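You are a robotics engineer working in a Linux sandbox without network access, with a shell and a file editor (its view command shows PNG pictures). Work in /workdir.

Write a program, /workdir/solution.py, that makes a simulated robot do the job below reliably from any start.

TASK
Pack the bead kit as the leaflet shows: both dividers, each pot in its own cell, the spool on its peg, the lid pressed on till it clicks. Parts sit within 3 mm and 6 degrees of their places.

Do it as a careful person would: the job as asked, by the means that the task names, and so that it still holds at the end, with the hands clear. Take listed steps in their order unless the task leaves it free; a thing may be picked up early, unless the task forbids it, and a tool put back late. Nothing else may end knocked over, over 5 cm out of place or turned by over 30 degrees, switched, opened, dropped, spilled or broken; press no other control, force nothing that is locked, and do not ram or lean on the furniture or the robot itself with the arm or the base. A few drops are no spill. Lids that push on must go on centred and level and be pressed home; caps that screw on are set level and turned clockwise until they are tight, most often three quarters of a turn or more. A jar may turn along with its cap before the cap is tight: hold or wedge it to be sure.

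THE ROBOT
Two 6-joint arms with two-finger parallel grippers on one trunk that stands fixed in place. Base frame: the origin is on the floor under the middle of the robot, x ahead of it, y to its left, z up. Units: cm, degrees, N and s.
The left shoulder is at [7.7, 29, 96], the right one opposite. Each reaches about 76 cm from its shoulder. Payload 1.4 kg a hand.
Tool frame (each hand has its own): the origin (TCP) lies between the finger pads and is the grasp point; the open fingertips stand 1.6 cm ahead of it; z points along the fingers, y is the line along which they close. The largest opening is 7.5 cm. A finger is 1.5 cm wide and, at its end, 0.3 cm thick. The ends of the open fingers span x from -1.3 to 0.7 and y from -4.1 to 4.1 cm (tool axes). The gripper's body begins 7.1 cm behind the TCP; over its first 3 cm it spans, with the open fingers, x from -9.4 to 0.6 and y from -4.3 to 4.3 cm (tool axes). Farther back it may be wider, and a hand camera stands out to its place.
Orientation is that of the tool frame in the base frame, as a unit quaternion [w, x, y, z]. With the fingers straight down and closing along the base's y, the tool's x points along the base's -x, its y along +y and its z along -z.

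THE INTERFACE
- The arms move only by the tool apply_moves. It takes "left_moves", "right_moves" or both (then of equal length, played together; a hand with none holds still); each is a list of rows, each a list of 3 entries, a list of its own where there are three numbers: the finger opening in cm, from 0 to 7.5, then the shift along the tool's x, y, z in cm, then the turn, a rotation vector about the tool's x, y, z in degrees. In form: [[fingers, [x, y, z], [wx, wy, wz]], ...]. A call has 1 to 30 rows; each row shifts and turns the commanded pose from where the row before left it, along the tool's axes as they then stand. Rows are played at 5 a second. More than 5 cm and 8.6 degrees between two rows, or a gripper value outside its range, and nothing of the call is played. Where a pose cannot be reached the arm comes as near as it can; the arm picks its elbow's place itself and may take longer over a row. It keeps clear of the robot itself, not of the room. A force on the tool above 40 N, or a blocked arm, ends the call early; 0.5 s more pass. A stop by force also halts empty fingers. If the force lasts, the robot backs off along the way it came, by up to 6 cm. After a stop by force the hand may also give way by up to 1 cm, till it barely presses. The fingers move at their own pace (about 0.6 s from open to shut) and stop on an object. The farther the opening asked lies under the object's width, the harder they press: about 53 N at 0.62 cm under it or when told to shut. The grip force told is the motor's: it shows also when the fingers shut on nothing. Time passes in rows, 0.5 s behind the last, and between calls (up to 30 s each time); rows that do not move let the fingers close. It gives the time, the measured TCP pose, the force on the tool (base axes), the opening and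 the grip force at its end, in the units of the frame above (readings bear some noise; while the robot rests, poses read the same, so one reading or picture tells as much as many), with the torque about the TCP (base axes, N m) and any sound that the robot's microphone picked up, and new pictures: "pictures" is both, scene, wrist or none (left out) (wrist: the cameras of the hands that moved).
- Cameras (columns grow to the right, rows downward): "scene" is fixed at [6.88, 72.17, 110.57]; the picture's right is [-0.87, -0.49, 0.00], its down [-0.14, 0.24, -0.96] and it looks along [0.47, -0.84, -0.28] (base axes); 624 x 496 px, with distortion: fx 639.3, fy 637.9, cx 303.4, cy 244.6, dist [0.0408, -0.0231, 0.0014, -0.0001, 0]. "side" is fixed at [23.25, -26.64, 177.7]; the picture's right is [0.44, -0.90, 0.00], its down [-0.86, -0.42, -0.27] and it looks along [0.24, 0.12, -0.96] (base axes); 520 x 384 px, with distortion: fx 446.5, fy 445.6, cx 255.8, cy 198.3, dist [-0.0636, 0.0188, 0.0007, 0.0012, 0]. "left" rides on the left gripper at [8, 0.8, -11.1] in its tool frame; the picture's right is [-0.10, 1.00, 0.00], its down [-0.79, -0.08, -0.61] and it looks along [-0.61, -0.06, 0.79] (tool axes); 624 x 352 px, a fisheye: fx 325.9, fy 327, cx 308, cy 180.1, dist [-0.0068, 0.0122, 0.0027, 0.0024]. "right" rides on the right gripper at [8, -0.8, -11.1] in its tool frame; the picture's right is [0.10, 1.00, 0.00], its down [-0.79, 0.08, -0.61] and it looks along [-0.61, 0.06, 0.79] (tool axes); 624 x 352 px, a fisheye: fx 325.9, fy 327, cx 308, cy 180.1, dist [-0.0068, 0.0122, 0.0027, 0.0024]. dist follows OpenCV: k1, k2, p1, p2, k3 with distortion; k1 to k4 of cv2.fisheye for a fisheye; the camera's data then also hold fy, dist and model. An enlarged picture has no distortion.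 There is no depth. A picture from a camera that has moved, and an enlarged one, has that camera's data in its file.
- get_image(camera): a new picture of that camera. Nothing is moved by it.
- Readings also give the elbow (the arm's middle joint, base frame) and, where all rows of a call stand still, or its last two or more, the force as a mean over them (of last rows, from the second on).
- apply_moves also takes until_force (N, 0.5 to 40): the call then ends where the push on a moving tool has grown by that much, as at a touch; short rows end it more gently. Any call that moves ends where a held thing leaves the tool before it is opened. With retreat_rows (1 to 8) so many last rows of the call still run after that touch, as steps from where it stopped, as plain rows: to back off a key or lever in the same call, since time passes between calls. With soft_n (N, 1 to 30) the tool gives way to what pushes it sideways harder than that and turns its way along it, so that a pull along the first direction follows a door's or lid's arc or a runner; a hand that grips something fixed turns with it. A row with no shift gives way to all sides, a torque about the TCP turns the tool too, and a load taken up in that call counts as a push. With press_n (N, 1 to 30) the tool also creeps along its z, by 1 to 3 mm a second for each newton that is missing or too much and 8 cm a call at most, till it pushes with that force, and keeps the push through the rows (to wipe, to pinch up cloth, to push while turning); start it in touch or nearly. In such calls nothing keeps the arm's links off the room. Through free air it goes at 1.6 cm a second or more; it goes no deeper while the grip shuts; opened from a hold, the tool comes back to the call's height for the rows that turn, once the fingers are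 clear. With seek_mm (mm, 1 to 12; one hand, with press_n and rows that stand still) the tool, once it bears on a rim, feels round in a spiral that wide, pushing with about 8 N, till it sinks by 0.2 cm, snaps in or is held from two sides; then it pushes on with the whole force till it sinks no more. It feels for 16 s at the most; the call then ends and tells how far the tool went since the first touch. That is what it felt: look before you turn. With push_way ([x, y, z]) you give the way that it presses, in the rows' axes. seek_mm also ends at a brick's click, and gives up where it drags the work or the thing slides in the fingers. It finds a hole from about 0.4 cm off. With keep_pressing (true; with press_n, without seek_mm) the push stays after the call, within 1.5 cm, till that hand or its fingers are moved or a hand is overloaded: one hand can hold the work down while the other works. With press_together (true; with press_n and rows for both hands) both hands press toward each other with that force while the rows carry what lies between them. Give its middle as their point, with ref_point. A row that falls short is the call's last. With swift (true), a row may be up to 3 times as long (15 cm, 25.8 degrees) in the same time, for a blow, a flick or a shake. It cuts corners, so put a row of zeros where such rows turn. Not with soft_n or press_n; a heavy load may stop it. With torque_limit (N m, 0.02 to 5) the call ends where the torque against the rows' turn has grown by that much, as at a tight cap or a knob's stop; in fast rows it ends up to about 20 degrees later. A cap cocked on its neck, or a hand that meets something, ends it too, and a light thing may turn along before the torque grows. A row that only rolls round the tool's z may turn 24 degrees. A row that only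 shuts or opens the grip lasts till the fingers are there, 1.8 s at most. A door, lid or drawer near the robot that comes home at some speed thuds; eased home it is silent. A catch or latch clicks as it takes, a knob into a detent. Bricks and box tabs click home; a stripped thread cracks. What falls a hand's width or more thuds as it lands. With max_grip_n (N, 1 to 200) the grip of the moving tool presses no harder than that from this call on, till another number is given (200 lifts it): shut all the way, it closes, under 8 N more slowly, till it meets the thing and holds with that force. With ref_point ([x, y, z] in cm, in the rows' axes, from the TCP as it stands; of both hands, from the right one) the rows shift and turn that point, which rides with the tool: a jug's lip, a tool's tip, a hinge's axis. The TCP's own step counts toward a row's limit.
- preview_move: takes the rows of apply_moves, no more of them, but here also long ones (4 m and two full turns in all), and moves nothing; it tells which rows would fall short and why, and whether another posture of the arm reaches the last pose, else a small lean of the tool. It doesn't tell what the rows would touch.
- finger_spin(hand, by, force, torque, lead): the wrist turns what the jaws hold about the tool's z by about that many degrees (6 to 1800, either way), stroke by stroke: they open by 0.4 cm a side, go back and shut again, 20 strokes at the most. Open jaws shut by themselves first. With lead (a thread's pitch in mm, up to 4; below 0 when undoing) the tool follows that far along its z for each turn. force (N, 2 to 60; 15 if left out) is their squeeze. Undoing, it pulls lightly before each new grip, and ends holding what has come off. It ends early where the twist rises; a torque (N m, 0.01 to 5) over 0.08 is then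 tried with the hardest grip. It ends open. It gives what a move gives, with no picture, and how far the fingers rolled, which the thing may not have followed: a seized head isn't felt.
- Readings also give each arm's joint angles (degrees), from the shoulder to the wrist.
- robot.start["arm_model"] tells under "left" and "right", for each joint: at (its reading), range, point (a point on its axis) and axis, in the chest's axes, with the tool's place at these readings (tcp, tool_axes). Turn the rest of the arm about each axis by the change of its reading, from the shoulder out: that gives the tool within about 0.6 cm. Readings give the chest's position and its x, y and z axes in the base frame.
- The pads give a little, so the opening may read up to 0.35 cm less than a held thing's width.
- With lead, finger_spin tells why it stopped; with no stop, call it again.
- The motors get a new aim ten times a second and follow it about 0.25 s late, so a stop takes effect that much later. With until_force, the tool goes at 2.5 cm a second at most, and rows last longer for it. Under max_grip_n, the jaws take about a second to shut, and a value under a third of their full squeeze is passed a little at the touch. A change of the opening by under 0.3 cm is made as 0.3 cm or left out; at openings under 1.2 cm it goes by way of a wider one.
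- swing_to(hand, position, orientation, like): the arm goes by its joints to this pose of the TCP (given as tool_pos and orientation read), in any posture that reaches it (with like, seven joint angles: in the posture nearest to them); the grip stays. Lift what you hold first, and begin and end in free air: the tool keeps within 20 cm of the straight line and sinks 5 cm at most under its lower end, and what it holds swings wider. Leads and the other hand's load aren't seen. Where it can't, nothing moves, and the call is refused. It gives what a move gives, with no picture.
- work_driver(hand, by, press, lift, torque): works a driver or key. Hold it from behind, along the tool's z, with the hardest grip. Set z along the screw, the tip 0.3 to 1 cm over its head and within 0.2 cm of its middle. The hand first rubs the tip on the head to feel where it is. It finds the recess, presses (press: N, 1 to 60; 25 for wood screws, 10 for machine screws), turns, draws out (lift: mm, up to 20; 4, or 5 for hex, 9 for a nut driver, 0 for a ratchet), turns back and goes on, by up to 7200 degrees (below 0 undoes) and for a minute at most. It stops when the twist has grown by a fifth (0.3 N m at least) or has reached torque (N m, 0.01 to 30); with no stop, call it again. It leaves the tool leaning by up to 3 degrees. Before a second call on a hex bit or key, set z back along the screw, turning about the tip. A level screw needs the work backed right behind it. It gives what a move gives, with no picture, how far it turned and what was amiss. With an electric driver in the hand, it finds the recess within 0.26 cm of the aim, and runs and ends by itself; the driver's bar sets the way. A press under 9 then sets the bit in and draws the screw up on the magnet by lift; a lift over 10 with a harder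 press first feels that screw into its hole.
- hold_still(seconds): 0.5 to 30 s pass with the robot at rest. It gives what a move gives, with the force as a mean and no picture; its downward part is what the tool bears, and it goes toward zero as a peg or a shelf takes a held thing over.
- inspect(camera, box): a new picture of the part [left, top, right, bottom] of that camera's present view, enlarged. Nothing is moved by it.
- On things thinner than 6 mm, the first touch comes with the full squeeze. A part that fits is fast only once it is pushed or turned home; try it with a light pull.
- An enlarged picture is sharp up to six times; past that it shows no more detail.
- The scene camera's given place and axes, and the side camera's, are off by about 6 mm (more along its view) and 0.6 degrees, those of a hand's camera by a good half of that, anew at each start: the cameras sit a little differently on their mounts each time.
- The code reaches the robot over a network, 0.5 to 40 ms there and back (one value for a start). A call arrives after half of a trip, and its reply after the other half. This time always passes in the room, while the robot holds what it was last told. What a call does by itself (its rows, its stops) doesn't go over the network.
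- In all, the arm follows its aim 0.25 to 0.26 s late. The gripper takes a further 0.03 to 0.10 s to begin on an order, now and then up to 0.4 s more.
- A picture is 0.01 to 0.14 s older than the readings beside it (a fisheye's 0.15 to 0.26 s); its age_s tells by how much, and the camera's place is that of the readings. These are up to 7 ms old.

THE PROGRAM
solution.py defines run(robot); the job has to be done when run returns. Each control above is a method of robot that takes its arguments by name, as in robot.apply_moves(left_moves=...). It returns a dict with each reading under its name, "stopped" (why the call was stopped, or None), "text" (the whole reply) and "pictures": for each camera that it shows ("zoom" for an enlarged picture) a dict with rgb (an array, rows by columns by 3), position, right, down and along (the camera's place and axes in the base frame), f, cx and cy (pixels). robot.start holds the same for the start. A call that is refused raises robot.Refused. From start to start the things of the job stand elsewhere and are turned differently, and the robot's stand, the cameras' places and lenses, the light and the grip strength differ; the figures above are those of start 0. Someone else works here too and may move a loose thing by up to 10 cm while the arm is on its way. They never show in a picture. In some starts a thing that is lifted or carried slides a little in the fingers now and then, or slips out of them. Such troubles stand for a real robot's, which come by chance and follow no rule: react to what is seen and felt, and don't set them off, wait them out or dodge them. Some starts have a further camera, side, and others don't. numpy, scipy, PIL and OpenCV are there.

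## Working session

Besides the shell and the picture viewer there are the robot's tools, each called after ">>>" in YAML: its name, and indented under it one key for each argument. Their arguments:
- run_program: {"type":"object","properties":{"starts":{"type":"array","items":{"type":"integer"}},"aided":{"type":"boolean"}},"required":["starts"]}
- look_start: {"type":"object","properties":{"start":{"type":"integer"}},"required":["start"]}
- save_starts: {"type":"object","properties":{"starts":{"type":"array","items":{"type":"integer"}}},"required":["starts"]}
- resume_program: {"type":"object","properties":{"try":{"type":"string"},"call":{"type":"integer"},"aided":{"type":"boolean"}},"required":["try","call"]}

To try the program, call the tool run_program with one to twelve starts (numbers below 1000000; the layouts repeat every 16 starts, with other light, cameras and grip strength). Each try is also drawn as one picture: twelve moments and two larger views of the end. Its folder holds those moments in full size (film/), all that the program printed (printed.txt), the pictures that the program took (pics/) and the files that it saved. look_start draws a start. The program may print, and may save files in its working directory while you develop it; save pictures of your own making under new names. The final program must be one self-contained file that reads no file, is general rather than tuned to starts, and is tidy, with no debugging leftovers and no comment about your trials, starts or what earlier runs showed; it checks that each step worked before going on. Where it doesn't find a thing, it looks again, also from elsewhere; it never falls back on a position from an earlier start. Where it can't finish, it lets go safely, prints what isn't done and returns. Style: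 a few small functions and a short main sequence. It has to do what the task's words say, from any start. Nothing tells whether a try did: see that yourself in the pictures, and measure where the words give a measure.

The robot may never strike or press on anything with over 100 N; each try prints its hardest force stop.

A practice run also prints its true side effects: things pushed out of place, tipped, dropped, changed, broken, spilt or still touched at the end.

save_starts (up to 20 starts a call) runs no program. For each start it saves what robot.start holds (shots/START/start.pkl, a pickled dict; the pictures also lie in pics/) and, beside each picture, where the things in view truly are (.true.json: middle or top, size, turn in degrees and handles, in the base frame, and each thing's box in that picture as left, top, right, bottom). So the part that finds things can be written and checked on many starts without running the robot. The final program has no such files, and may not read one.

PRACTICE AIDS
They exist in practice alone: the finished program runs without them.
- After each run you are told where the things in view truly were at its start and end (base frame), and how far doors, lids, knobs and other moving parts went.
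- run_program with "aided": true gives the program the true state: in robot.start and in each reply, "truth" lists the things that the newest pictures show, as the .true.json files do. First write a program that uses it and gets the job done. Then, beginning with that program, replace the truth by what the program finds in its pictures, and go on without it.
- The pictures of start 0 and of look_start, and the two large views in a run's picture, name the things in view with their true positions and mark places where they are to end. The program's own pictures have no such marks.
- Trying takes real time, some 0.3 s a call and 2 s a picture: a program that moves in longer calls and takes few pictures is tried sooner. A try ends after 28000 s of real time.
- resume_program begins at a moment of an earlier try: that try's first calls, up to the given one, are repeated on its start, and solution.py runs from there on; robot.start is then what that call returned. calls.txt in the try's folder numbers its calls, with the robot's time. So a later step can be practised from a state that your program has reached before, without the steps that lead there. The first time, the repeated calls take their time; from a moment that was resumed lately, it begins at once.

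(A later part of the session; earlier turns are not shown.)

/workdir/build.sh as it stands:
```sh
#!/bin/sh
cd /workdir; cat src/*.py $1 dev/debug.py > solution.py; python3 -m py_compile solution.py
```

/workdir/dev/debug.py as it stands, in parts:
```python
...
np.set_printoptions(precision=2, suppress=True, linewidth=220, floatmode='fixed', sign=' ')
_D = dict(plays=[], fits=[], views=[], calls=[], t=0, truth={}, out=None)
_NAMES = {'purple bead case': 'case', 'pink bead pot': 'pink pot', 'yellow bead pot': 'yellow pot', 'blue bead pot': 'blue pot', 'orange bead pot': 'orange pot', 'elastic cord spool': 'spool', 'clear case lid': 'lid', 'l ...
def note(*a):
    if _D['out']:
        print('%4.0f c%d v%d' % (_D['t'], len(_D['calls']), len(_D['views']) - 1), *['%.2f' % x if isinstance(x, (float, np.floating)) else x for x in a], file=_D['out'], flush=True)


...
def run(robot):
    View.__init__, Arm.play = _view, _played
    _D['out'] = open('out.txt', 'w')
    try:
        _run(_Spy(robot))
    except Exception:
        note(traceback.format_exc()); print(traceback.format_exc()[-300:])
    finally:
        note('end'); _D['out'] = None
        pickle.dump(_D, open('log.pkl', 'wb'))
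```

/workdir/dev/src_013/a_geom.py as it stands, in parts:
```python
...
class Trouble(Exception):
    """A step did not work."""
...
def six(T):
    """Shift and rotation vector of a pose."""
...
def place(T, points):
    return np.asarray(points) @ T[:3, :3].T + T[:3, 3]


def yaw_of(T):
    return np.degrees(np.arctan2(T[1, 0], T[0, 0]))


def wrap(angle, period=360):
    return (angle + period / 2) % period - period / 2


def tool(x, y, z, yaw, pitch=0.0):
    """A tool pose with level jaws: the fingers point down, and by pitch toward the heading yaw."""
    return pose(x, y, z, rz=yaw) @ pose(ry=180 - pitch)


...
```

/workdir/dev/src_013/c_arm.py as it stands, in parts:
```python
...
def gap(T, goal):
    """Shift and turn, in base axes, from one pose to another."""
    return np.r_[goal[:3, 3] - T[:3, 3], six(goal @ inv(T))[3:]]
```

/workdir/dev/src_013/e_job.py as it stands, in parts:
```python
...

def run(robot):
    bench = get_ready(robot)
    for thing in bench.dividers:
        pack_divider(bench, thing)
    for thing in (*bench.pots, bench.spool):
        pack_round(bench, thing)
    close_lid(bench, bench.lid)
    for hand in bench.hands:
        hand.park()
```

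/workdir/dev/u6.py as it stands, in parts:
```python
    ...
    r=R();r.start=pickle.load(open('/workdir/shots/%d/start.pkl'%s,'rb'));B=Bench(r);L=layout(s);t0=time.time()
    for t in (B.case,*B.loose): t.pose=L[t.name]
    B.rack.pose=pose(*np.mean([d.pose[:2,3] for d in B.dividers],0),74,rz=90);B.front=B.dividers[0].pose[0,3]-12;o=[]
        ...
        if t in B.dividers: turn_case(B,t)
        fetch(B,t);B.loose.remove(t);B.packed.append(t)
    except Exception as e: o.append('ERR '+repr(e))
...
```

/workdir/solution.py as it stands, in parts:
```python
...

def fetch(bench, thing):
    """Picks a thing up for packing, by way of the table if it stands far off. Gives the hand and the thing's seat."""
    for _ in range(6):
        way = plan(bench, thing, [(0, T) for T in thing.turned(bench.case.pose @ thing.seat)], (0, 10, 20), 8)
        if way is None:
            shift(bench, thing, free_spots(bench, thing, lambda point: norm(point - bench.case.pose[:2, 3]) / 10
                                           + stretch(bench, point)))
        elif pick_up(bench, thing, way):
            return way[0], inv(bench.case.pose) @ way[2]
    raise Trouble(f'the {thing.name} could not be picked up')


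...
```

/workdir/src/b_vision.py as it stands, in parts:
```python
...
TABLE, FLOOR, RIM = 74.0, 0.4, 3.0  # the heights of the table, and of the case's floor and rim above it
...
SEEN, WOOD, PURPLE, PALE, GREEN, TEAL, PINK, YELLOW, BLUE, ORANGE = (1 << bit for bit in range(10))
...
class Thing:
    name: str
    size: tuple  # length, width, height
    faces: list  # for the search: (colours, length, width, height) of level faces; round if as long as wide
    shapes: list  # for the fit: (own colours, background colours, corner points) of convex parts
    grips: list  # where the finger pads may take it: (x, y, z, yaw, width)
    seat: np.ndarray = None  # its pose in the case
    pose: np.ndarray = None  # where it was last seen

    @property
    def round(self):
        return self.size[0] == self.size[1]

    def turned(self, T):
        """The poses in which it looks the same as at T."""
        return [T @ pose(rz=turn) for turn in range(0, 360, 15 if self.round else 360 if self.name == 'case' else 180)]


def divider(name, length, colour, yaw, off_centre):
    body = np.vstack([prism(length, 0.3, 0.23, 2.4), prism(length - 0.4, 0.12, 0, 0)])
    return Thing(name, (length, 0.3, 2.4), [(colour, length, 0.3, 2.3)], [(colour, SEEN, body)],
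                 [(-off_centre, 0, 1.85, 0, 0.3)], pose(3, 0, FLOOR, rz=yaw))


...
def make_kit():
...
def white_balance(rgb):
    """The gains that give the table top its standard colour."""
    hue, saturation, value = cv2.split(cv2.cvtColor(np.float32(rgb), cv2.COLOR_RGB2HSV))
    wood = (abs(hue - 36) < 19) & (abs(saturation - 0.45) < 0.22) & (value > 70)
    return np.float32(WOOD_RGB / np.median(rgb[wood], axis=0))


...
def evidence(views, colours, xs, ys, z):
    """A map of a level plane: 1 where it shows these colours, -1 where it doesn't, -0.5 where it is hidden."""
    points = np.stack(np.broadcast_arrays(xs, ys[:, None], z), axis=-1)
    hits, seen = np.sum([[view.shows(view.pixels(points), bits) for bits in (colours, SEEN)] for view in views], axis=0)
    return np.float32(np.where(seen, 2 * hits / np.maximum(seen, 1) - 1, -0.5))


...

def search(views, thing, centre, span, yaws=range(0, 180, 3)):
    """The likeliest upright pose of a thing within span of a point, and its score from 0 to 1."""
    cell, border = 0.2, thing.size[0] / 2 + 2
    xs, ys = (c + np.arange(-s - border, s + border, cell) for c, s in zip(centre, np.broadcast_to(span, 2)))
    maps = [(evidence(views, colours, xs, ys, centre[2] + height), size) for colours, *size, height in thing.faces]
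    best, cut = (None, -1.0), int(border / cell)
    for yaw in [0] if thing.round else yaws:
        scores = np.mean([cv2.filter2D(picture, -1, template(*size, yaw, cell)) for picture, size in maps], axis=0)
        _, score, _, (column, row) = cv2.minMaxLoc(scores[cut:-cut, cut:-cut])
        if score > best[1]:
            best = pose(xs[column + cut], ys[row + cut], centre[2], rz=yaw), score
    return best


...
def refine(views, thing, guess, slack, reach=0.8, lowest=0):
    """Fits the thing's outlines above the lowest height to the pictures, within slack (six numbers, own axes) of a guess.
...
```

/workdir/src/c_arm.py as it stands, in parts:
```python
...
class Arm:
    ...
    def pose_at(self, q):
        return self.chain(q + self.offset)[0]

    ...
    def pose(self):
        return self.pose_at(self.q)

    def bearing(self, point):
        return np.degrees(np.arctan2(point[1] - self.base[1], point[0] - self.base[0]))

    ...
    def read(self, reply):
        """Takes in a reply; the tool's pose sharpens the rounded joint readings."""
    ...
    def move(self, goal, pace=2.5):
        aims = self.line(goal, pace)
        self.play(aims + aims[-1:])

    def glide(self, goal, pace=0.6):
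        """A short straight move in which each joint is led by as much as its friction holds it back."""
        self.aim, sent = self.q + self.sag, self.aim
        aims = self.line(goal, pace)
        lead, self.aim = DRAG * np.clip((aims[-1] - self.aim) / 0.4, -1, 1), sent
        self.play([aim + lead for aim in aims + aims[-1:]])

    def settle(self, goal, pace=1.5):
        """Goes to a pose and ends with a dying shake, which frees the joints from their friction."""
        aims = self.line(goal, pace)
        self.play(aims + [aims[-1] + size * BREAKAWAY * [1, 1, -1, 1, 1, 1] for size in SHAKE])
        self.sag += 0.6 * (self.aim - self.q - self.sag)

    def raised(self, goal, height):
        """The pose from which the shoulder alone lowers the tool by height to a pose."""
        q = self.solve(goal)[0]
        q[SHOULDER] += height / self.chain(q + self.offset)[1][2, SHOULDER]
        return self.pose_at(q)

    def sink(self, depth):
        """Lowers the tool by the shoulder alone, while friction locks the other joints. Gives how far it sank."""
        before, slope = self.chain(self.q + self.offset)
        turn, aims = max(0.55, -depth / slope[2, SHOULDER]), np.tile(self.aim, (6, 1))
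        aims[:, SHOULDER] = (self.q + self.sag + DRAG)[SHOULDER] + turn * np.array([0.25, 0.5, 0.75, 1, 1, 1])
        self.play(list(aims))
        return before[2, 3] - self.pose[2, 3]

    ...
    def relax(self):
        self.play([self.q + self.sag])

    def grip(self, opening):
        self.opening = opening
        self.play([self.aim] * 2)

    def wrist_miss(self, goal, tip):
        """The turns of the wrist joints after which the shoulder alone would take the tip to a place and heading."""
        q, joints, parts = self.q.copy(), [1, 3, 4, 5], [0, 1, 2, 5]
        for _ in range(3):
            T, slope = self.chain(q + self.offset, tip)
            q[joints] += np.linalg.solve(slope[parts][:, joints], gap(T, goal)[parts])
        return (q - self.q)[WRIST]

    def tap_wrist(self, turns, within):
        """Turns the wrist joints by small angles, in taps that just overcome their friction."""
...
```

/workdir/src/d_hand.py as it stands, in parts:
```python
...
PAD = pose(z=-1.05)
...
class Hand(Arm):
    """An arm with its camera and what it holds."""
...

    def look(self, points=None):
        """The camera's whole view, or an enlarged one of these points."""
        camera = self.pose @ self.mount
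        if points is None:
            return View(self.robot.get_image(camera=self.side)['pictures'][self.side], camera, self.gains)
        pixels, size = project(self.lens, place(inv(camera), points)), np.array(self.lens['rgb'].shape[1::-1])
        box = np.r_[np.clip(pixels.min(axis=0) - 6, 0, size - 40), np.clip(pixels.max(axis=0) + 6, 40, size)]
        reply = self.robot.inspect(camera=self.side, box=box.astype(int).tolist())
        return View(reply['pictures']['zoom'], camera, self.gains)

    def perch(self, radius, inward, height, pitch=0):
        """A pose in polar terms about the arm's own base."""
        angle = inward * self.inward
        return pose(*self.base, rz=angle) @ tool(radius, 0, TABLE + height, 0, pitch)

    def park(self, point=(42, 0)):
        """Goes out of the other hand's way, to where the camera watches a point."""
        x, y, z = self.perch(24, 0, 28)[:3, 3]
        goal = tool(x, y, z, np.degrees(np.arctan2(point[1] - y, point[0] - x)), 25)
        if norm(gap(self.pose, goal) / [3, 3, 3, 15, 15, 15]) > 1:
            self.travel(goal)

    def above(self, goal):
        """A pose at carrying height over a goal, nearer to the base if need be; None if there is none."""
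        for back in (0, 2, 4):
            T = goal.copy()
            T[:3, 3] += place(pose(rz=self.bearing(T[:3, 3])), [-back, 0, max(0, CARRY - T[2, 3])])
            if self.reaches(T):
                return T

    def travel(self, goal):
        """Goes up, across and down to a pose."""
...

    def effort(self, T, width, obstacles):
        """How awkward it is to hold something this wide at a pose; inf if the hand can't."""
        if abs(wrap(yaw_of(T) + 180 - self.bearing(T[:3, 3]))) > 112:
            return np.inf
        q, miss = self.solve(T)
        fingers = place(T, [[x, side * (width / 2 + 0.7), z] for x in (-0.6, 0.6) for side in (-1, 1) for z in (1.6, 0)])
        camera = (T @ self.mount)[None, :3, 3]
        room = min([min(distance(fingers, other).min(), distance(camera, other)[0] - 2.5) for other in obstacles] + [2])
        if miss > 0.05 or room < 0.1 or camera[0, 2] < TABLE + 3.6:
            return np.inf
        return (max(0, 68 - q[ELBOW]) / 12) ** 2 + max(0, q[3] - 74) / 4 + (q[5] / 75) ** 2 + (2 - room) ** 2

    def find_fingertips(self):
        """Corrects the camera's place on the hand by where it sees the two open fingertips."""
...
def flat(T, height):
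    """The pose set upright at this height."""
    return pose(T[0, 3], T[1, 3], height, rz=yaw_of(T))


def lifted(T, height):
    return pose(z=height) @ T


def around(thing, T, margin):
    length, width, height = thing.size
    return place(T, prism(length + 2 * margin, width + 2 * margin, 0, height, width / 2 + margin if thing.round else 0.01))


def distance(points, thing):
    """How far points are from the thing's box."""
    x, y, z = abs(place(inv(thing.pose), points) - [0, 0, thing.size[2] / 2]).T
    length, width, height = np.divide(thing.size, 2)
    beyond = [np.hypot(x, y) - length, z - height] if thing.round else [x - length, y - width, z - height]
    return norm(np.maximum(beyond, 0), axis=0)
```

```bash
cd /workdir; python3 - <<'EOF'
p='src/d_hand.py'; s=open(p).read()
a=s.index("    def park("); b=s.index("    def above(")
s=s[:a]+'''    def park(self, radius=24, height=28):
        """Opens, and goes out of the other hand's way to where the camera watches the middle of the table."""
        x, y, z = self.perch(radius, 0, height)[:3, 3]
        goal, self.opening = tool(x, y, z, np.degrees(np.arctan2(-y, 42 - x)), 35), 7.5
        if norm(gap(self.pose, goal) / [3, 3, 3, 15, 15, 15]) > 1 or self.width < 7:
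            self.travel(goal)

'''+s[b:]
s=s.replace('''        fingers = place(T, [[x, side * (width / 2 + 0.7), z] for x in (-0.6, 0.6) for side in (-1, 1) for z in (1.6, 0)])
''','''        spans = np.minimum(width / 2 + np.array([0.7, 1.7]), 4)
        fingers = place(T, [[x, y, z] for x in (-0.6, 0.6) for y in (*spans, *-spans) for z in (1.6, 0)])
''')
s=s.replace('''    def look(self, points=None):''','''    @property
    def load(self):
        """The pose of the thing in the fingers."""
        return self.pose @ self.hold

    def look(self, points=None):''')
s=s.replace('''    def effort(self''','''    def touch_down(self):
        """Sinks until something stops the hand."""
        for _ in range(5):
            if self.sink(0.8) < 0.3:
                return

    def let_go(self):
        """Opens the fingers a little and lifts them clear."""
        self.relax()
        self.held = None
        self.grip(min(7.5, self.width + 1))
        self.glide(lifted(self.pose, 2))
        self.move(lifted(self.pose, 3.5))

    def effort(self''')
open(p,'w').write(s)

p='src/b_vision.py'; s=open(p).read()
s=s.replace('''    pose: np.ndarray = None  # where it was last seen
''','''    pose: np.ndarray = None  # where it was last seen
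    foot: float = 0.0  # how high above the table it stands
''')
s=s.replace("pose(3, 0, FLOOR, rz=yaw))","pose(3, 0, FLOOR, rz=yaw), foot=0.6)")
s=s.replace('''def search(views, thing, centre, span, yaws=range(0, 180, 3)):
    """The likeliest upright pose of a thing within span of a point, and its score from 0 to 1."""''','''def search(views, thing, centre, span, yaws=range(0, 180, 3), taken=None):
    """The likeliest upright pose of a thing within span of a point and off a taken one, and its score from 0 to 1."""''')
s=s.replace('''    best, cut = (None, -1.0), int(border / cell)
''','''    best, cut = (None, -1.0), int(border / cell)
    free = 1 if taken is None else norm(np.broadcast_arrays(xs - taken[0], ys[:, None] - taken[1]), axis=0) > 8
''')
s=s.replace("cv2.minMaxLoc(scores[cut:-cut, cut:-cut])","cv2.minMaxLoc((scores * free)[cut:-cut, cut:-cut])")
open(p,'w').write(s)
EOF
cat > src/e_bench.py <<'EOF'


# ---------------------------------------------------------------- knowing where things are

class Bench:
    """The two hands and what is known of the things on the table."""

    def __init__(self, robot):
        self.hands = [Hand(robot, 'left'), Hand(robot, 'right')]
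        self.case, self.dividers, self.pots, self.spool, self.lid = make_kit()
        self.rack = Thing('rack', (16, 10, 1.2), [], [], [])
        self.packed = []
        self.table, self.front, self.surveys = TABLE, None, 0
        self.sightings = []  # for each place of the case: (hand, joint readings, its pose seen from the tool)

    @property
    def loose(self):
        """The things that are still to be packed, in the leaflet's order."""
        return [thing for thing in (*self.dividers, *self.pots, self.spool, self.lid) if thing not in self.packed]

    def other(self, hand):
        return self.hands[hand is self.hands[0]]

    def use(self, hand):
        self.other(hand).park()
        return hand

    def obstacles(self, thing):
        for other in self.packed:
            other.pose = self.case.pose @ other.seat
        return [other for other in (*self.loose, *self.packed, self.case, self.rack) if other is not thing]

    def overview(self, hand):
        """Views of the table from above, from other places each time."""
        self.use(hand).opening, views, vary = 0, [], (self.surveys + 1) % 3 - 1
        for radius, inward, height, pitch in ((34, 40, 30, 5), (36, 5, 32, 25), (24, -10, 28, 0)):
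            hand.travel(hand.perch(radius + 2 * vary, inward - 8 * vary, height, pitch))
            views.append(hand.look())
        return views

    def find(self, views, thing, *where, **options):
        T, score = search(views, thing, *where, **options)
        note('find', thing.name, six(T), score)
        if score < 0.2:
            raise Trouble(f'the {thing.name} is not to be seen')
        thing.pose = T

    def survey(self):
        """Finds the case, the loose things and the table's front edge."""
        views = [view for hand in self.hands for view in self.overview(hand)]
        self.surveys += 1
        case, (long, short) = self.case, self.dividers
        self.find(views, case, case.pose[:3, 3], 20, yaw_of(case.pose) + np.arange(-87, 90, 3))
        for thing in self.loose[::-1]:
            if thing is long:
                self.find(views, long, short.pose[:3, 3], (7, 1.5), yaw_of(short.pose) + np.arange(-6, 7, 3))
            elif thing.round:
                self.find(views, thing, (50, -4, self.table), (28, 44))
                thing.foot = FLOOR * (distance(place(thing.pose, [[0, 0, 1]]), case)[0] == 0)
            else:
                self.find(views, thing, (50, 8, self.table + thing.foot), (28, 42), taken=case.pose[:2, 3])
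        if self.rack.pose is None:
            xs = np.arange(15, 50, 0.5)
            self.front = xs[np.argmax(np.median(evidence(views, WOOD, xs, np.arange(-25, 25), self.table), axis=0) > 0)]
            self.rack.pose = pose(*(long.pose + short.pose)[:2, 3] / 2, self.table, rz=yaw_of(short.pose))
            note('front', self.front)

    def calibrate(self):
        """Works out each arm's joint offsets from how its camera sees the case in several postures."""
        case, sightings = self.case, []
        for hand in self.hands:
            self.use(hand).opening = 0
            for turn, height, pitch in ((0, 28, 5), (55, 22, -5), (-55, 21, 20)):
                hand.travel(viewpoint(hand, case.pose[:3, 3], turn, height, pitch))
                guess = search([hand.look()], case, case.pose[:3, 3], 12, yaw_of(case.pose) + np.arange(-15, 16, 3))[0]
                view = hand.look(around(case, guess, 2))
                seen, support = max((refine([view], case, guess @ pose(rz=half), (2, 2, 3, 6, 6, 8), 2) for half in (0, 180)),
                                    key=lambda fit: fit[1])
                note('calibrate', hand.side, six(seen), support)
                if support > 0.7:
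                    sightings.append((hand, hand.q, inv(hand.pose) @ seen))
                    worst = self.solve_offsets([*self.sightings, sightings])
        if len(sightings) < 5 or worst > 8:
            raise Trouble('the views of the case disagree')
        self.sightings.append(sightings)

    def solve_offsets(self, places):
        """Fits the joint offsets, the table's height and the case's places to the sightings. Gives the worst miss."""
        def misses(x):
            for k, hand in enumerate(self.hands):
                hand.offset = x[6 * k:6 * k + 6]
            found = [x[:12] / 2.5, x[12:13] / 0.7]
            for sightings, (dx, dy, turn) in zip(places, x[13:].reshape(-1, 3)):
                seen = [hand.pose_at(q) @ T for hand, q, T in sightings]
                self.case.pose = flat(seen[0], TABLE + x[12]) @ pose(dx, dy, rz=turn)
                found += [gap(T, self.case.pose) / [0.12, 0.12, 0.12, 0.3, 0.3, 0.2] for T in seen]
            return np.concatenate(found)

        start = np.r_[self.hands[0].offset, self.hands[1].offset, self.table - TABLE, np.zeros(3 * len(places))]
        x = least_squares(misses, start, loss='soft_l1', f_scale=2, max_nfev=15).x
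        self.table = TABLE + x[12]
        if len(places[-1]) >= 5: note('offsets', x[:13], 'rms', np.sqrt(np.mean(misses(x)[13:] ** 2)), 'max', abs(misses(x)).max())
        return abs(misses(x)).max()

    def sight(self, hand, thing, span):
        """Measures a thing within span of its last place; True if it is there."""
        view = hand.look(around(thing, thing.pose, span) if span < 5 else None)
        yaws = yaw_of(thing.pose) + np.arange(-3 * span, 3 * span + 1, 1.5)
        guess, score = search([view], thing, (*thing.pose[:2, 3], self.table + thing.foot), span, yaws)
        if thing.round:
            guess = guess @ pose(rz=yaw_of(thing.pose))
        seen, support = refine([view], thing, guess, (2, 2, 0.05 if thing in self.dividers else 0.2, 0.3, 0.3, 8))
        note('sight', thing.name, six(seen), 'moved', gap(thing.pose, seen)[:3], 'score', score, 'support', support)
        if support > 0.5:
            thing.pose = seen
        return support > 0.5

    def watch(self, eye, points):
        """An enlarged view of the case and these points. A hand with a load says where the case is; an idle one
        has its camera placed to agree."""
        case, guess = self.case, flat(self.case.pose, self.table)
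        view = eye.look(np.vstack([around(case, guess, 0.8 if eye.held else 1.5), points]))
        slack = (1, 1, 0.15, 0.3, 0.3, 4) if eye.held else (1.5, 1.5, 1, 0.5, 0.5, 1)
        seen, support = refine([view], case, guess, slack, 1.2)
        if support < 0.55:
            guess = search([view], case, guess[:3, 3], 3, yaw_of(guess) + np.arange(-9, 10, 3))[0]
            seen, support = max((seen, support), refine([view], case, guess, slack, 1.2), key=lambda fit: fit[1])
        note('  case', eye.side, gap(case.pose, seen), 'support', support)
        if support < 0.4:
            raise Trouble('the case is not where it was')
        if eye.held:
            case.pose = seen
        view.camera = case.pose @ inv(seen) @ view.camera
        return view

    def observe(self, hand):
        """Measures the case, and the thing that is held over it, from two sides. Gives the thing's pose in the case."""
        thing, other = hand.held, self.other(hand)
        points = around(thing, hand.load, 0.8)
        views = [self.watch(eye, points) for eye in (hand, other)]
        slack = (0.5, 0.5, 0.3, 0.3, 0.3, 0.01) if thing.round else (0.5, 0.2, 0.3, 0.2, 4, 1)
        seen, support = refine(views, thing, hand.load, slack, 0.7, self.case.pose[2, 3] + 2.5)
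        note('SEEN', thing.name, offness(inv(self.case.pose) @ seen, thing), 'change', six(inv(hand.load) @ seen), 'support', support)
        if support < 0.3:
            raise Trouble(f'the {thing.name} is not where it was held')
        hand.hold = inv(hand.pose) @ seen
        return inv(self.case.pose) @ seen

    def check(self):
        """Looks at the pots and the spool in the case; one that is off its place counts as loose again."""
        for hand in self.hands:
            hand.park()
        views = [self.watch(eye, around(self.case, lifted(self.case.pose, 2), 0)) for eye in self.hands]
        for thing in [thing for thing in self.packed if thing.round]:
            seat = self.case.pose @ thing.seat
            thing.pose, support = refine(views, thing, seat, (0.5, 0.5, 0.05, 0.1, 0.1, 0.01), 0.7, seat[2, 3] + 2.1)
            note('CHECK', thing.name, six(inv(seat) @ thing.pose), support)
            if norm(gap(seat, thing.pose)[:3]) > 0.24 or support < 0.35:
                self.packed.remove(thing)
                thing.foot = FLOOR


def viewpoint(hand, target, turn, height, pitch):
    """A pose from which the hand's camera sees a point from about this side, height and slant."""
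    for share in (1, 0.6, 0.3, 0):
        for slant in range(pitch, 45, 5):
            away = height / np.cos(np.radians(25 + slant))
            T = (pose(*target) @ tool(0, 0, 0, hand.bearing(target) + share * turn, slant)
                 @ pose(0.42 * away - 8, 0, 11.1 - 0.91 * away))
            if hand.effort(T, 0, []) < 4:
                return T
    raise Trouble('the case is out of reach')
EOF
git mv 2>/dev/null; mv src/e_job.py dev/e_job_old.py
cat > src/f_move.py <<'EOF'


# ---------------------------------------------------------------- moving things

def stretch(bench, point):
    """How far the two arms have to stretch to work at a point."""
    left, right = (norm(hand.base - point) for hand in bench.hands)
    return (max(0, left - 43) / 3) ** 2 + (max(0, right - 45) / 5) ** 2


def in_the_way(bench, thing, T):
    """What keeps a thing from standing at a pose; the rack stands for the table's edge too."""
    length, width, _ = thing.size
    covered = place(T, [[x, y, 1] for x in np.linspace(-length, length, 9) / 2 for y in np.linspace(-width, width, 5) / 2])
    if covered[:, 0].min() < bench.front + 2:
        return [bench.rack]
    return [other for other in bench.obstacles(thing) if other not in bench.packed and distance(covered, other).min() < 2.5]


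def table_points(bench):
    return [np.array([x, y]) for x in np.arange(bench.front + 4, 56) for y in np.arange(-36, 30)]


def free_spots(bench, thing, cost=None):
    """Free places on the table for a thing, the cheapest for each of its headings, as (cost, pose) pairs."""
    cost = cost or (lambda point: norm(point - bench.case.pose[:2, 3]) / 10 + stretch(bench, point))
    points, spots = sorted(table_points(bench), key=cost), []
    for yaw in [0] if thing.round else range(0, 180, 30):
        for point in points:
            T = pose(*point, bench.table, rz=yaw)
            if not in_the_way(bench, thing, T):
                spots += [(cost(point), turned) for turned in thing.turned(T)]
                break
    return spots


def plan(bench, thing, targets, pitches, least=np.inf):
    """The easiest way to take a thing to one of the targets, which are (cost, pose) pairs.

    Gives the hand, the thing's pose now, the target, its pose in the hand and the width held; or None.
    """
    obstacles = [other for other in bench.obstacles(thing) if other in bench.loose or thing.size[2] > RIM]
    best = None
    for pitch in pitches:
        for hand in bench.hands:
            for x, y, z, yaw, width in thing.grips:
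                grasp, cost, ends = tool(x, y, z, yaw, pitch) @ PAD, pitch / 10 + (width > 6), []
                for options in ([(0, T) for T in thing.turned(thing.pose)], targets):
                    if cost < least:
                        effort, T = min(((extra + hand.effort(T @ grasp, width, obstacles), T) for extra, T in options),
                                        key=lambda option: option[0])
                        cost, ends = cost + effort, ends + [T]
                if cost < least:
                    best, least = (hand, *ends, inv(grasp), width), cost
    note('plan', thing.name, least, best and (best[0].side, six(best[2])[[0, 1, 5]], 'pitch', round(np.degrees(np.arccos(min(1, -best[3][2, 2]))))))
    return best


def pick_up(bench, thing, way):
    """Takes a thing in the planned way; False if it was not there."""
    hand, thing.pose, _, hold, width = way
    bench.use(hand).opening = min(7.5, width + 3)
    expected = thing.pose
    hand.travel(expected @ inv(hold) @ pose(z=-5))
    if not bench.sight(hand, thing, 2.5):
        bench.sight(hand, thing, 12) or bench.survey()
        return False
    if norm(gap(expected, thing.pose)[:2]) > 2:
        return False
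    grasp = thing.pose @ inv(hold)
    hand.settle(grasp)
    along, _, depth = (inv(hand.pose) @ grasp)[:3, 3]
    hand.grip(0)
    note('gripped', hand.width, six(inv(hand.pose) @ grasp), 'q', hand.q)
    if not max(0.1, width - 0.6) < hand.width < width + 0.6:
        hand.grip(min(7.5, width + 3))
        hand.move(grasp @ pose(z=-5))
        return False
    hand.held, hand.hold = thing, pose(along, 0, depth) @ hold
    hand.glide(lifted(hand.pose, 1.5))
    hand.move(lifted(hand.pose, 2.5))
    return True


def set_down(bench, hand, target):
    thing, goal = hand.held, target @ inv(hand.hold)
    hand.travel(lifted(goal, 2.5))
    hand.glide(hand.raised(goal, 1))
    hand.touch_down()
    note('set down', gap(hand.pose, goal))
    thing.pose, thing.foot = flat(hand.load, bench.table), 0
    hand.let_go()


def shift(bench, thing, targets):
    """Takes a thing to one of the targets on the table."""
    for _ in range(5):
        way = plan(bench, thing, targets, range(0, 61, 10))
        if way is None:
            break
        if pick_up(bench, thing, way):
            return set_down(bench, way[0], way[2])
    raise Trouble(f'the {thing.name} could not be picked up')


def fetch(bench, thing, pitches=(0, 10, 20)):
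    """Picks a thing up for packing, by way of the table if it stands far off. Gives the hand and the thing's seat."""
    least = np.inf if thing in bench.dividers else 8
    for _ in range(6):
        way = plan(bench, thing, [(0, T) for T in thing.turned(bench.case.pose @ thing.seat)], pitches, least)
        if way is None and least == np.inf:
            break
        if way is None:
            shift(bench, thing, free_spots(bench, thing))
            least = np.inf
        elif pick_up(bench, thing, way):
            return way[0], inv(bench.case.pose) @ way[2]
    raise Trouble(f'the {thing.name} could not be picked up')


def turn_case(bench, divider):
    """Stands the case within easy reach, with this divider's slots in line with the left arm."""
    case, hand, spots = bench.case, bench.hands[0], []
    slots = case.pose @ divider.seat
    if abs(wrap(yaw_of(slots) - hand.bearing(slots[:2, 3]), 180)) < 4 and stretch(bench, slots[:2, 3]) < 6:
        return
    for point in table_points(bench):
        if stretch(bench, point) < 12:
            for half in (0, 180):
                T = flat(pose(*point, rz=hand.bearing(point) + half) @ inv(divider.seat), bench.table)
                things = in_the_way(bench, case, T)
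                if all(thing.round for thing in things):
                    spots.append((stretch(bench, point) + 2 * len(things), T, things))
    if not spots:
        raise Trouble('there is no room for the case')
    _, T, things = min(spots, key=lambda spot: spot[0])
    note('case to', six(T), 'cost', _, [thing.name for thing in things])
    for thing in things:
        shift(bench, thing, free_spots(bench, thing, lambda point: max(0, 17 - norm(point - T[:2, 3]))
                                       + norm(point - bench.hands[1].base - [34, 0]) / 20))
    shift(bench, case, [(0, T)])
EOF
cat > src/g_job.py <<'EOF'


# ---------------------------------------------------------------- the steps

def hover(bench, hand, target):
    """Holds the load at a pose in the case, and corrects that by what the cameras see."""
    hand.travel(lifted(bench.case.pose @ target @ inv(hand.hold), 1.5))
    hand.settle(bench.case.pose @ target @ inv(hand.hold))
    bench.observe(hand)
    hand.settle(bench.case.pose @ target @ inv(hand.hold))


def lower(bench, hand, target, lead, height, within, beyond):
    """Aims a leading point of the load at a pose in the case from about this height, and sinks it there and beyond.

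    Gives the load's pose in the case.
    """
    for attempt in range(8):
        goal, tip = bench.case.pose @ target @ lead, hand.hold @ lead
        miss, away = abs(hand.wrist_miss(goal, tip)), gap(hand.pose @ tip, goal)
        note('AIM', hand.wrist_miss(goal, tip), 'away', away, 'q', hand.q)
        if miss.max() > 1.3 or not 0.05 < -away[2] < height + 0.4 or norm(away[3:5]) > 1.5 + 1.4 * height:
            hand.glide(hand.raised(goal @ inv(tip), height))
        elif attempt and (miss < within).all():
            break
        hand.tap_wrist(np.clip(hand.wrist_miss(goal, tip), -1.5, 1.5), 0.7 * np.array(within))
        bench.observe(hand)
    hand.sink(beyond - away[2])
    return bench.observe(hand)


def ends(thing, seat, T):
    """How far the two ends of a thing at a pose are from their places."""
    points = np.multiply([[-0.5, 0, 0], [0.5, 0, 0]], thing.size)
    return place(inv(seat) @ T, points) - points


def slot_in(bench, hand, seat):
    """Leads the held divider into its slots, near corner first, and pushes it home; True if it went in."""
    thing = hand.held
    lead = pose(-thing.size[0] / 2)
    gate = seat @ lead @ pose(0.12, 0, RIM - FLOOR + 0.1, ry=-4) @ inv(lead)
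    hover(bench, hand, lifted(gate, 1.2))
    off = ends(thing, seat, lower(bench, hand, gate, lead, 0.7, (0.25, 0.16, 0.3), 1.2))
    for _ in range(3):
        note('ENDS', off.ravel())
        if off[:, 2].max() > 1.95 and abs(off[:, 1]).max() < 0.25:
            hand.sink(0.7)
            off = ends(thing, seat, bench.observe(hand))
    if off[:, 2].max() > 1.95 or abs(off[:, 1]).max() > 0.2:
        return False
    for height in (1.2, -0.3, -0.6):
        hand.glide(lifted(bench.case.pose @ seat @ inv(hand.hold), height))
        off = ends(thing, seat, bench.observe(hand))
        note('DOWN', off.ravel(), hand.reply[hand.side + '_contact_force'])
        if abs(off).max() < 0.17:
            return True
    return False


def set_in(bench, hand, seat):
    """Stands the held pot or spool on its place; True if it is there."""
    thing, lead = hand.held, np.eye(4)
    hover(bench, hand, lifted(seat, 5))
    seen = lower(bench, hand, lifted(seat, RIM - FLOOR - 0.1), lead, 0.8, (0.2, 0.2, 3) if thing is bench.spool else (0.3, 0.4, 3), 0.8)
    if seen[2, 3] > 2.55:
        hand.sink(0.7)
        if bench.observe(hand)[2, 3] > 2.55:
            return False
    for _ in range(4):
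        if thing is bench.spool:
            hand.glide(bench.case.pose @ seat @ inv(hand.hold))
            hand.touch_down()
            seen = bench.observe(hand)
        else:
            seen = lower(bench, hand, seat, lead, 0.4, (0.2, 0.25, 3), 0.2)
        if norm(gap(seen, seat)[:2]) < 0.14 and seen[2, 3] < FLOOR + 0.2:
            return True
    return False


def pack(bench, thing):
    """Takes a thing to its place in the case, and lets go only once it sits there."""
    if thing in bench.dividers:
        turn_case(bench, thing)
        if len(bench.sightings) < 2:
            bench.calibrate()
    if thing is bench.lid:
        return close_lid(bench, thing)
    hand, seat = fetch(bench, thing)
    step = set_in if thing.round else slot_in
    if not any(step(bench, hand, seat) for _ in range(5)):
        raise Trouble(f'the {thing.name} does not go in')
    hand.let_go()
    bench.packed.append(thing)
    if thing.round:
        bench.check()


def close_lid(bench, thing):
    hand, seat = fetch(bench, thing, (0,))
    note('HAVE LID')
    raise SystemExit


def get_ready(bench):
    """Finds the case, learns the cameras' places and the arms' errors, and finds the rest."""
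    for hand in bench.hands:
        hand.park()
    found = [search(bench.overview(hand), bench.case, (50, 0, TABLE), (28, 40)) for hand in bench.hands]
    bench.case.pose, score = max(found, key=lambda pair: pair[1])
    note('case', six(bench.case.pose), score)
    for hand in bench.hands:
        for inward in (20, 35, 5):
            bench.use(hand).travel(hand.perch(42, inward, 18))
            hand.gains = white_balance(hand.look().lens['rgb'])
            if hand.find_fingertips():
                break
        note('tips', inward, six(hand.mount))
    bench.calibrate()
    bench.survey()


def work(bench):
    while bench.loose:
        pack(bench, bench.loose[0])


def run(robot):
    bench = Bench(robot)
    get_ready(bench)
    work(bench)
EOF
python3 - <<'EOF'
p='/workdir/dev/debug.py'; s=open(p).read()
s=s.replace("out=None)","out=None, snaps={})")
s=s.replace("def run(robot):\n    View","""def offness(T, thing):
    return min((six(inv(S) @ T) for S in ([thing.seat] if thing.round else thing.turned(thing.seat))), key=lambda v: abs(v[5]))


def _things(bench):
    return {t.name: t for t in (bench.case, *bench.dividers, *bench.pots, bench.spool, bench.lid, bench.rack)}


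def _snap(bench, label, *args):
    hands = [{k: v.name if isinstance(v, Thing) else v for k, v in h.__dict__.items() if k not in ('robot', 'lens', 'reply')} for h in bench.hands]
    for h, d in zip(bench.hands, hands):
        d['lens'] = {k: v for k, v in h.lens.items() if k != 'rgb'}; d['shape'] = h.lens['rgb'].shape
    state = dict(hands=hands, things={n: (t.pose, t.foot) for n, t in _things(bench).items()}, packed=[t.name for t in bench.packed],
                 rest={k: v for k, v in bench.__dict__.items() if k in ('table', 'front', 'surveys')},
                 sightings=[[(h.side, q, T) for h, q, T in s] for s in bench.sightings], args=[a.side if isinstance(a, Hand) else a.name if isinstance(a, Thing) else a for a in args])
    _D['snaps'][len(_D['calls'])] = (label, pickle.dumps(state))
    note('SNAP', label)


def _restore(robot, blob):
    state, bench = pickle.loads(blob), Bench.__new__(Bench)
    _Bench_init(bench, None, True) if False else None
    bench.case, bench.dividers, bench.pots, bench.spool, bench.lid = make_kit()
    bench.rack = Thing('rack', (16, 10, 1.2), [], [], [])
    things, bench.hands = _things(bench), []
    for d in state['hands']:
        h = Hand.__new__(Hand); h.__dict__.update(d); h.robot = robot; h.lens['rgb'] = np.zeros(d['shape'], np.uint8); h.held = things.get(h.held); h.reply = robot.start
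        bench.hands.append(h)
    sides = {h.side: h for h in bench.hands}
    for n, (T, foot) in state['things'].items(): things[n].pose, things[n].foot = T, foot
    bench.packed = [things[n] for n in state['packed']]; bench.__dict__.update(state['rest'])
    bench.sightings = [[(sides[s], q, T) for s, q, T in l] for l in state['sightings']]
    return bench, [{**sides, **things}.get(a, a) if isinstance(a, str) else a for a in state['args']]


def _snapped(name):
    f = globals().get(name)
    def g(bench, *args):
        _snap(bench, name + ' ' + ' '.join(a.name for a in args if isinstance(a, Thing)), *args)
        return f(bench, *args)
    if f: globals()[name] = g


for _n in ('pack', 'set_in', 'slot_in', 'put_on'): _snapped(_n)


def run(robot):
    View""")
s=s.replace("    _Bench_init(bench, None, True) if False else None\n","")
s=s.replace("    except Exception:\n","    except SystemExit:\n        pass\n    except Exception:\n")
open(p,'w').write(s)
p='/workdir/src/g_job.py'; s=open(p).read()
s=s.replace("""    note('HAVE LID')
    raise SystemExit
""","""    put_on(bench, hand, seat)


def put_on(bench, hand, seat):
    raise SystemExit
""")
open(p,'w').write(s)
EOF
./build.sh; cd dev; sed -i 's/for t in (B.case,\*B.loose)/for t in (B.case,*B.loose)/; s/B.loose.remove(t);//; s/fetch(B,t);/fetch(B,t,(0,) if t is B.lid else (0,10,20));/' u6.py; (timeout 500 python3 u6.py 0 1 2 3 4 5 6 7 > /tmp/a.txt &  timeout 500 python3 u6.py 8 9 10 11 12 13 14 15 > /tmp/b.txt; wait); cat /tmp/a.txt /tmp/b.txt | cut -c1-420
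```

```text
0 4s [cas r p0 e62/94 r-67/72 ->[42, -4, 137]] | lon l p10 e105/73 r-70/0 | [blu r p30 e75/139 r2/0 ->[40, -30, 0]] | [cas r p0 e68/86 r-12/73 ->[41, -2, 51]] | sho l p10 e88/62 r-70/0 | pin r p20 e52/96 r5/5 | [yel r p40 e59/122 r1/6 ->[34, 5, 45]] | yel l p0 e91/63 r-2/-44 | blu r p0 e102/65 r0/55 | ora r p20 e105/71 r-5/31 | spo r p0 e64/83 r75/1 | [lid l p40 e89/53 r0/-27 ->[37, -23, -90]] | lid r p0 e117/57 r-69
1 2s [cas r p0 e101/72 r36/-4 ->[37, -3, 133]] | lon l p0 e119/72 r-70/0 | [cas r p0 e72/101 r-4/75 ->[37, -4, 46]] | sho l p10 e108/70 r-75/0 | [pin l p40 e71/144 r-19/3 ->[30, 3, -45]] | pin l p0 e95/64 r3/3 | yel r p0 e109/61 r5/-43 | blu r p20 e67/105 r-1/36 | ora r p0 e62/61 r-48/-48 | spo l p0 e72/64 r40/65 | lid l p0 e65/70 r-97/-80
2 3s [pin r p10 e60/114 r6/36 ->[40, -25, -30]] | [spo r p20 e74/140 r0/-2 ->[35, -31, 0]] | [cas r p30 e38/73 r49/-110 ->[42, 2, 142]] | lon l p0 e106/71 r-73/0 | [yel r p0 e80/77 r-1/5 ->[47, -26, 0]] | [cas l p0 e67/64 r-86/-6 ->[42, 2, -132]] | sho l p10 e92/73 r-77/0 | pin r p10 e114/64 r36/5 | yel r p0 e77/68 r5/4 | blu r p0 e97/62 r0/-73 | ora r p0 e96/75 r-6/37 | spo r p20 e140/60 r-2/-5 | [lid l p40 e76/58 r
3 2s [cas l p10 e78/70 r90/-5 ->[42, 0, 140]] | lon l p0 e106/65 r-73/0 | [cas l p0 e60/68 r-86/-6 ->[42, 3, -131]] | sho l p10 e92/76 r-77/0 | pin r p10 e94/61 r-6/5 | yel r p0 e94/64 r2/4 | blu r p10 e64/63 r2/39 | ora r p0 e83/72 r-4/37 | spo r p20 e136/56 r-5/-5 | [lid l p40 e64/74 r21/-36 ->[41, -14, 180]] | lid r p0 e95/59 r-59/-91
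4 1s lon l p0 e122/92 r75/-2 | [cas l p0 e79/100 r-8/79 ->[37, 0, -138]] | sho l p0 e107/62 r75/0 | pin r p0 e66/69 r-2/0 | yel l p20 e65/89 r7/-41 | blu l p20 e69/107 r-2/-3 | ora r p20 e58/113 r1/-39 | spo r p20 e58/83 r4/1 | lid l p0 e70/81 r82/80
5 4s [cas l p0 e58/55 r-70/86 ->[46, 4, 148]] | lon l p0 e92/60 r78/0 | [cas l p10 e66/93 r-5/83 ->[45, 6, -125]] | sho l p10 e75/70 r82/0 | pin r p20 e92/57 r1/0 | yel r p20 e76/80 r4/-1 | blu r p20 e87/58 r0/34 | [ora l p50 e56/121 r-5/2 ->[39, -6, -45]] | ora r p10 e94/65 r6/32 | [spo r p40 e74/132 r0/4 ->[40, -7, 30]] | spo l p20 e76/86 r2/34 | [lid l p50 e57/68 r-21/49 ->[42, -15, -90]] | ERR Trouble('the lid co
6 4s [cas l p20 e70/91 r14/-5 ->[47, 10, 154]] | lon l p0 e93/68 r-81/0 | [blu r p10 e69/115 r6/0 ->[40, -30, 0]] | [cas l p0 e64/61 r-86/-6 ->[45, 6, -125]] | sho l p10 e76/70 r-84/0 | [pin l p50 e49/153 r5/-4 ->[39, 15, -30]] | pin l p10 e109/64 r-5/-2 | yel r p10 e100/60 r0/-1 | blu r p20 e127/58 r0/34 | ora r p20 e75/82 r2/33 | [spo r p20 e73/108 r9/4 ->[40, -7, 30]] | spo l p20 e76/86 r2/34 | [lid l p40 e63/65 r
7 3s [cas l p30 e70/64 r5/-99 ->[39, -1, 137]] | lon l p0 e119/72 r-70/0 | [cas l p0 e68/74 r-86/-6 ->[40, 3, -132]] | sho l p0 e104/62 r-71/0 | pin l p0 e108/63 r0/-44 | yel r p0 e97/72 r5/-5 | blu r p0 e97/64 r-5/-70 | ora r p0 e72/78 r-2/40 | spo r p20 e121/64 r0/-2 | [lid l p30 e78/74 r0/-33 ->[36, -14, 180]] | lid r p0 e108/63 r-55/81
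8 4s [ora r p20 e67/126 r2/28 ->[40, -31, -30]] | [cas l p10 e114/70 r-29/5 ->[42, 0, 140]] | lon l p0 e108/65 r77/0 | [cas l p0 e60/77 r-86/-6 ->[41, 5, -130]] | sho l p0 e91/65 r77/0 | pin r p0 e104/60 r-27/-92 | yel r p0 e89/63 r-6/-21 | [blu r p30 e65/89 r0/-2 ->[34, 13, 60]] | blu l p0 e106/79 r1/-3 | ora r p0 e102/69 r-1/38 | [spo r p30 e72/80 r3/-2 ->[35, 15, 60]] | spo l p0 e107/73 r-2/44 | [lid l p30 e60/75 
9 4s [ora r p0 e64/102 r-29/0 ->[40, -30, 0]] | [cas l p10 e80/56 r36/5 ->[42, -4, 136]] | lon l p10 e110/73 r82/0 | [cas l p10 e56/112 r-5/82 ->[40, 10, -124]] | sho l p0 e91/79 r77/0 | [pin r p30 e58/122 r-3/0 ->[35, -2, 45]] | pin l p0 e68/73 r-10/-3 | yel l p10 e61/90 r-1/-39 | [blu r p50 e74/143 r-3/0 ->[35, -2, 45]] | blu l p0 e68/90 r-10/-3 | ora r p10 e115/67 r0/39 | [spo l p30 e63/112 r-2/3 ->[35, -3, -45]] 
10 3s [ora r p0 e70/102 r4/0 ->[40, -30, 0]] | [cas l p30 e44/46 r7/98 ->[42, -2, 138]] | lon l p0 e106/57 r-73/0 | [spo r p30 e69/117 r1/-31 ->[47, -31, 30]] | [cas l p10 e64/97 r-5/83 ->[42, 3, -131]] | sho l p10 e92/76 r-77/0 | pin r p10 e63/61 r4/5 | yel r p0 e109/65 r5/4 | blu r p0 e76/61 r-31/81 | ora r p0 e102/72 r0/37 | spo r p20 e108/56 r-1/-5 | [lid l p40 e86/63 r3/51 ->[41, -14, 0]] | lid r p0 e95/59 r-59/
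11 2s [cas r p0 e69/78 r-54/-4 ->[37, -5, 131]] | lon l p0 e123/65 r-79/0 | [cas r p0 e112/67 r80/-5 ->[38, -1, -138]] | sho l p10 e110/76 r-83/0 | pin l p0 e94/63 r-2/66 | yel r p0 e71/89 r1/-2 | [blu r p40 e73/124 r0/-4 ->[31, 6, 60]] | blu l p0 e100/71 r0/-3 | ora r p0 e129/93 r1/-37 | spo r p20 e59/83 r-1/0 | lid l p0 e51/76 r-94/80
12 3s [pin r p0 e64/102 r-42/0 ->[40, -30, 0]] | [cas r p10 e54/44 r48/-98 ->[42, 0, 140]] | lon l p0 e109/65 r-80/0 | [spo r p30 e67/121 r-5/0 ->[47, -30, 0]] | [cas l p0 e60/77 r-86/-6 ->[41, 5, -130]] | sho l p0 e93/65 r-79/0 | pin r p0 e102/60 r0/-92 | yel r p10 e55/81 r6/6 | blu r p0 e103/64 r0/97 | ora r p0 e68/69 r1/38 | spo r p20 e108/52 r0/-4 | [lid l p30 e64/75 r-4/-10 ->[42, -11, -150]] | lid r p0 e93/55 r
13 2s [cas r p0 e76/68 r-44/-3 ->[37, -2, 134]] | lon l p0 e123/75 r-79/0 | [cas r p0 e68/76 r-3/-80 ->[37, 0, -138]] | sho l p0 e108/62 r-78/0 | pin r p0 e124/69 r-3/0 | yel r p0 e85/90 r5/0 | [blu l p30 e60/140 r-1/0 ->[30, 7, -45]] | blu l p0 e105/77 r0/-3 | ora r p0 e107/92 r-3/-35 | spo r p20 e67/83 r4/1 | lid l p0 e51/81 r-56/80
14 4s [cas l p10 e69/55 r28/-90 ->[46, 4, 148]] | lon l p0 e90/60 r-75/0 | [cas l p10 e66/86 r-5/84 ->[46, 3, -128]] | sho l p10 e73/61 r-78/0 | pin r p20 e103/67 r-1/0 | yel r p0 e65/58 r-2/-56 | [blu r p40 e62/99 r1/5 ->[39, 11, 45]] | blu l p0 e89/62 r0/-44 | ora r p10 e59/74 r0/32 | [spo l p50 e43/111 r-11/3 ->[40, -10, -45]] | spo l p20 e65/79 r-9/34 | [lid l p40 e61/55 r30/-40 ->[46, -14, 180]] | lid r p0 e79/4
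15 5s [cas l p10 e68/66 r-12/5 ->[46, 4, 148]] | lon l p0 e93/60 r-81/0 | [cas l p10 e66/93 r-5/83 ->[45, 6, -125]] | sho l p10 e76/70 r-84/0 | [pin l p40 e57/111 r1/2 ->[39, -6, -45]] | pin l p10 e61/64 r2/-2 | yel r p10 e93/60 r0/-1 | blu r p20 e122/58 r-4/34 | [ora r p50 e27/142 r1/5 ->[39, -6, 30]] | ora r p10 e94/65 r6/32 | [spo r p10 e60/94 r-3/4 ->[40, -7, 30]] | spo l p20 e76/86 r2/34 | [lid l p40 e79/65 r3/-
```

```bash
cd /workdir; python3 - <<'EOF'
p='/workdir/src/g_job.py'; s=open(p).read()
s=s.replace("fetch(bench, thing, (0,))","fetch(bench, thing)")
open(p,'w').write(s)
p='/workdir/src/f_move.py'; s=open(p).read()
s=s.replace("def fetch(bench, thing, pitches=(0, 10, 20)):","def fetch(bench, thing):").replace("pitches, least)\n        if way is None and","(0, 10, 20), least)\n        if way is None and")
open(p,'w').write(s)
EOF
sed -i 's/fetch(B,t,(0,) if t is B.lid else (0,10,20));/fetch(B,t);/' dev/u6.py; ./build.sh; python3 -m pyflakes solution.py 2>/dev/null | head
```

```text
(no output)
```

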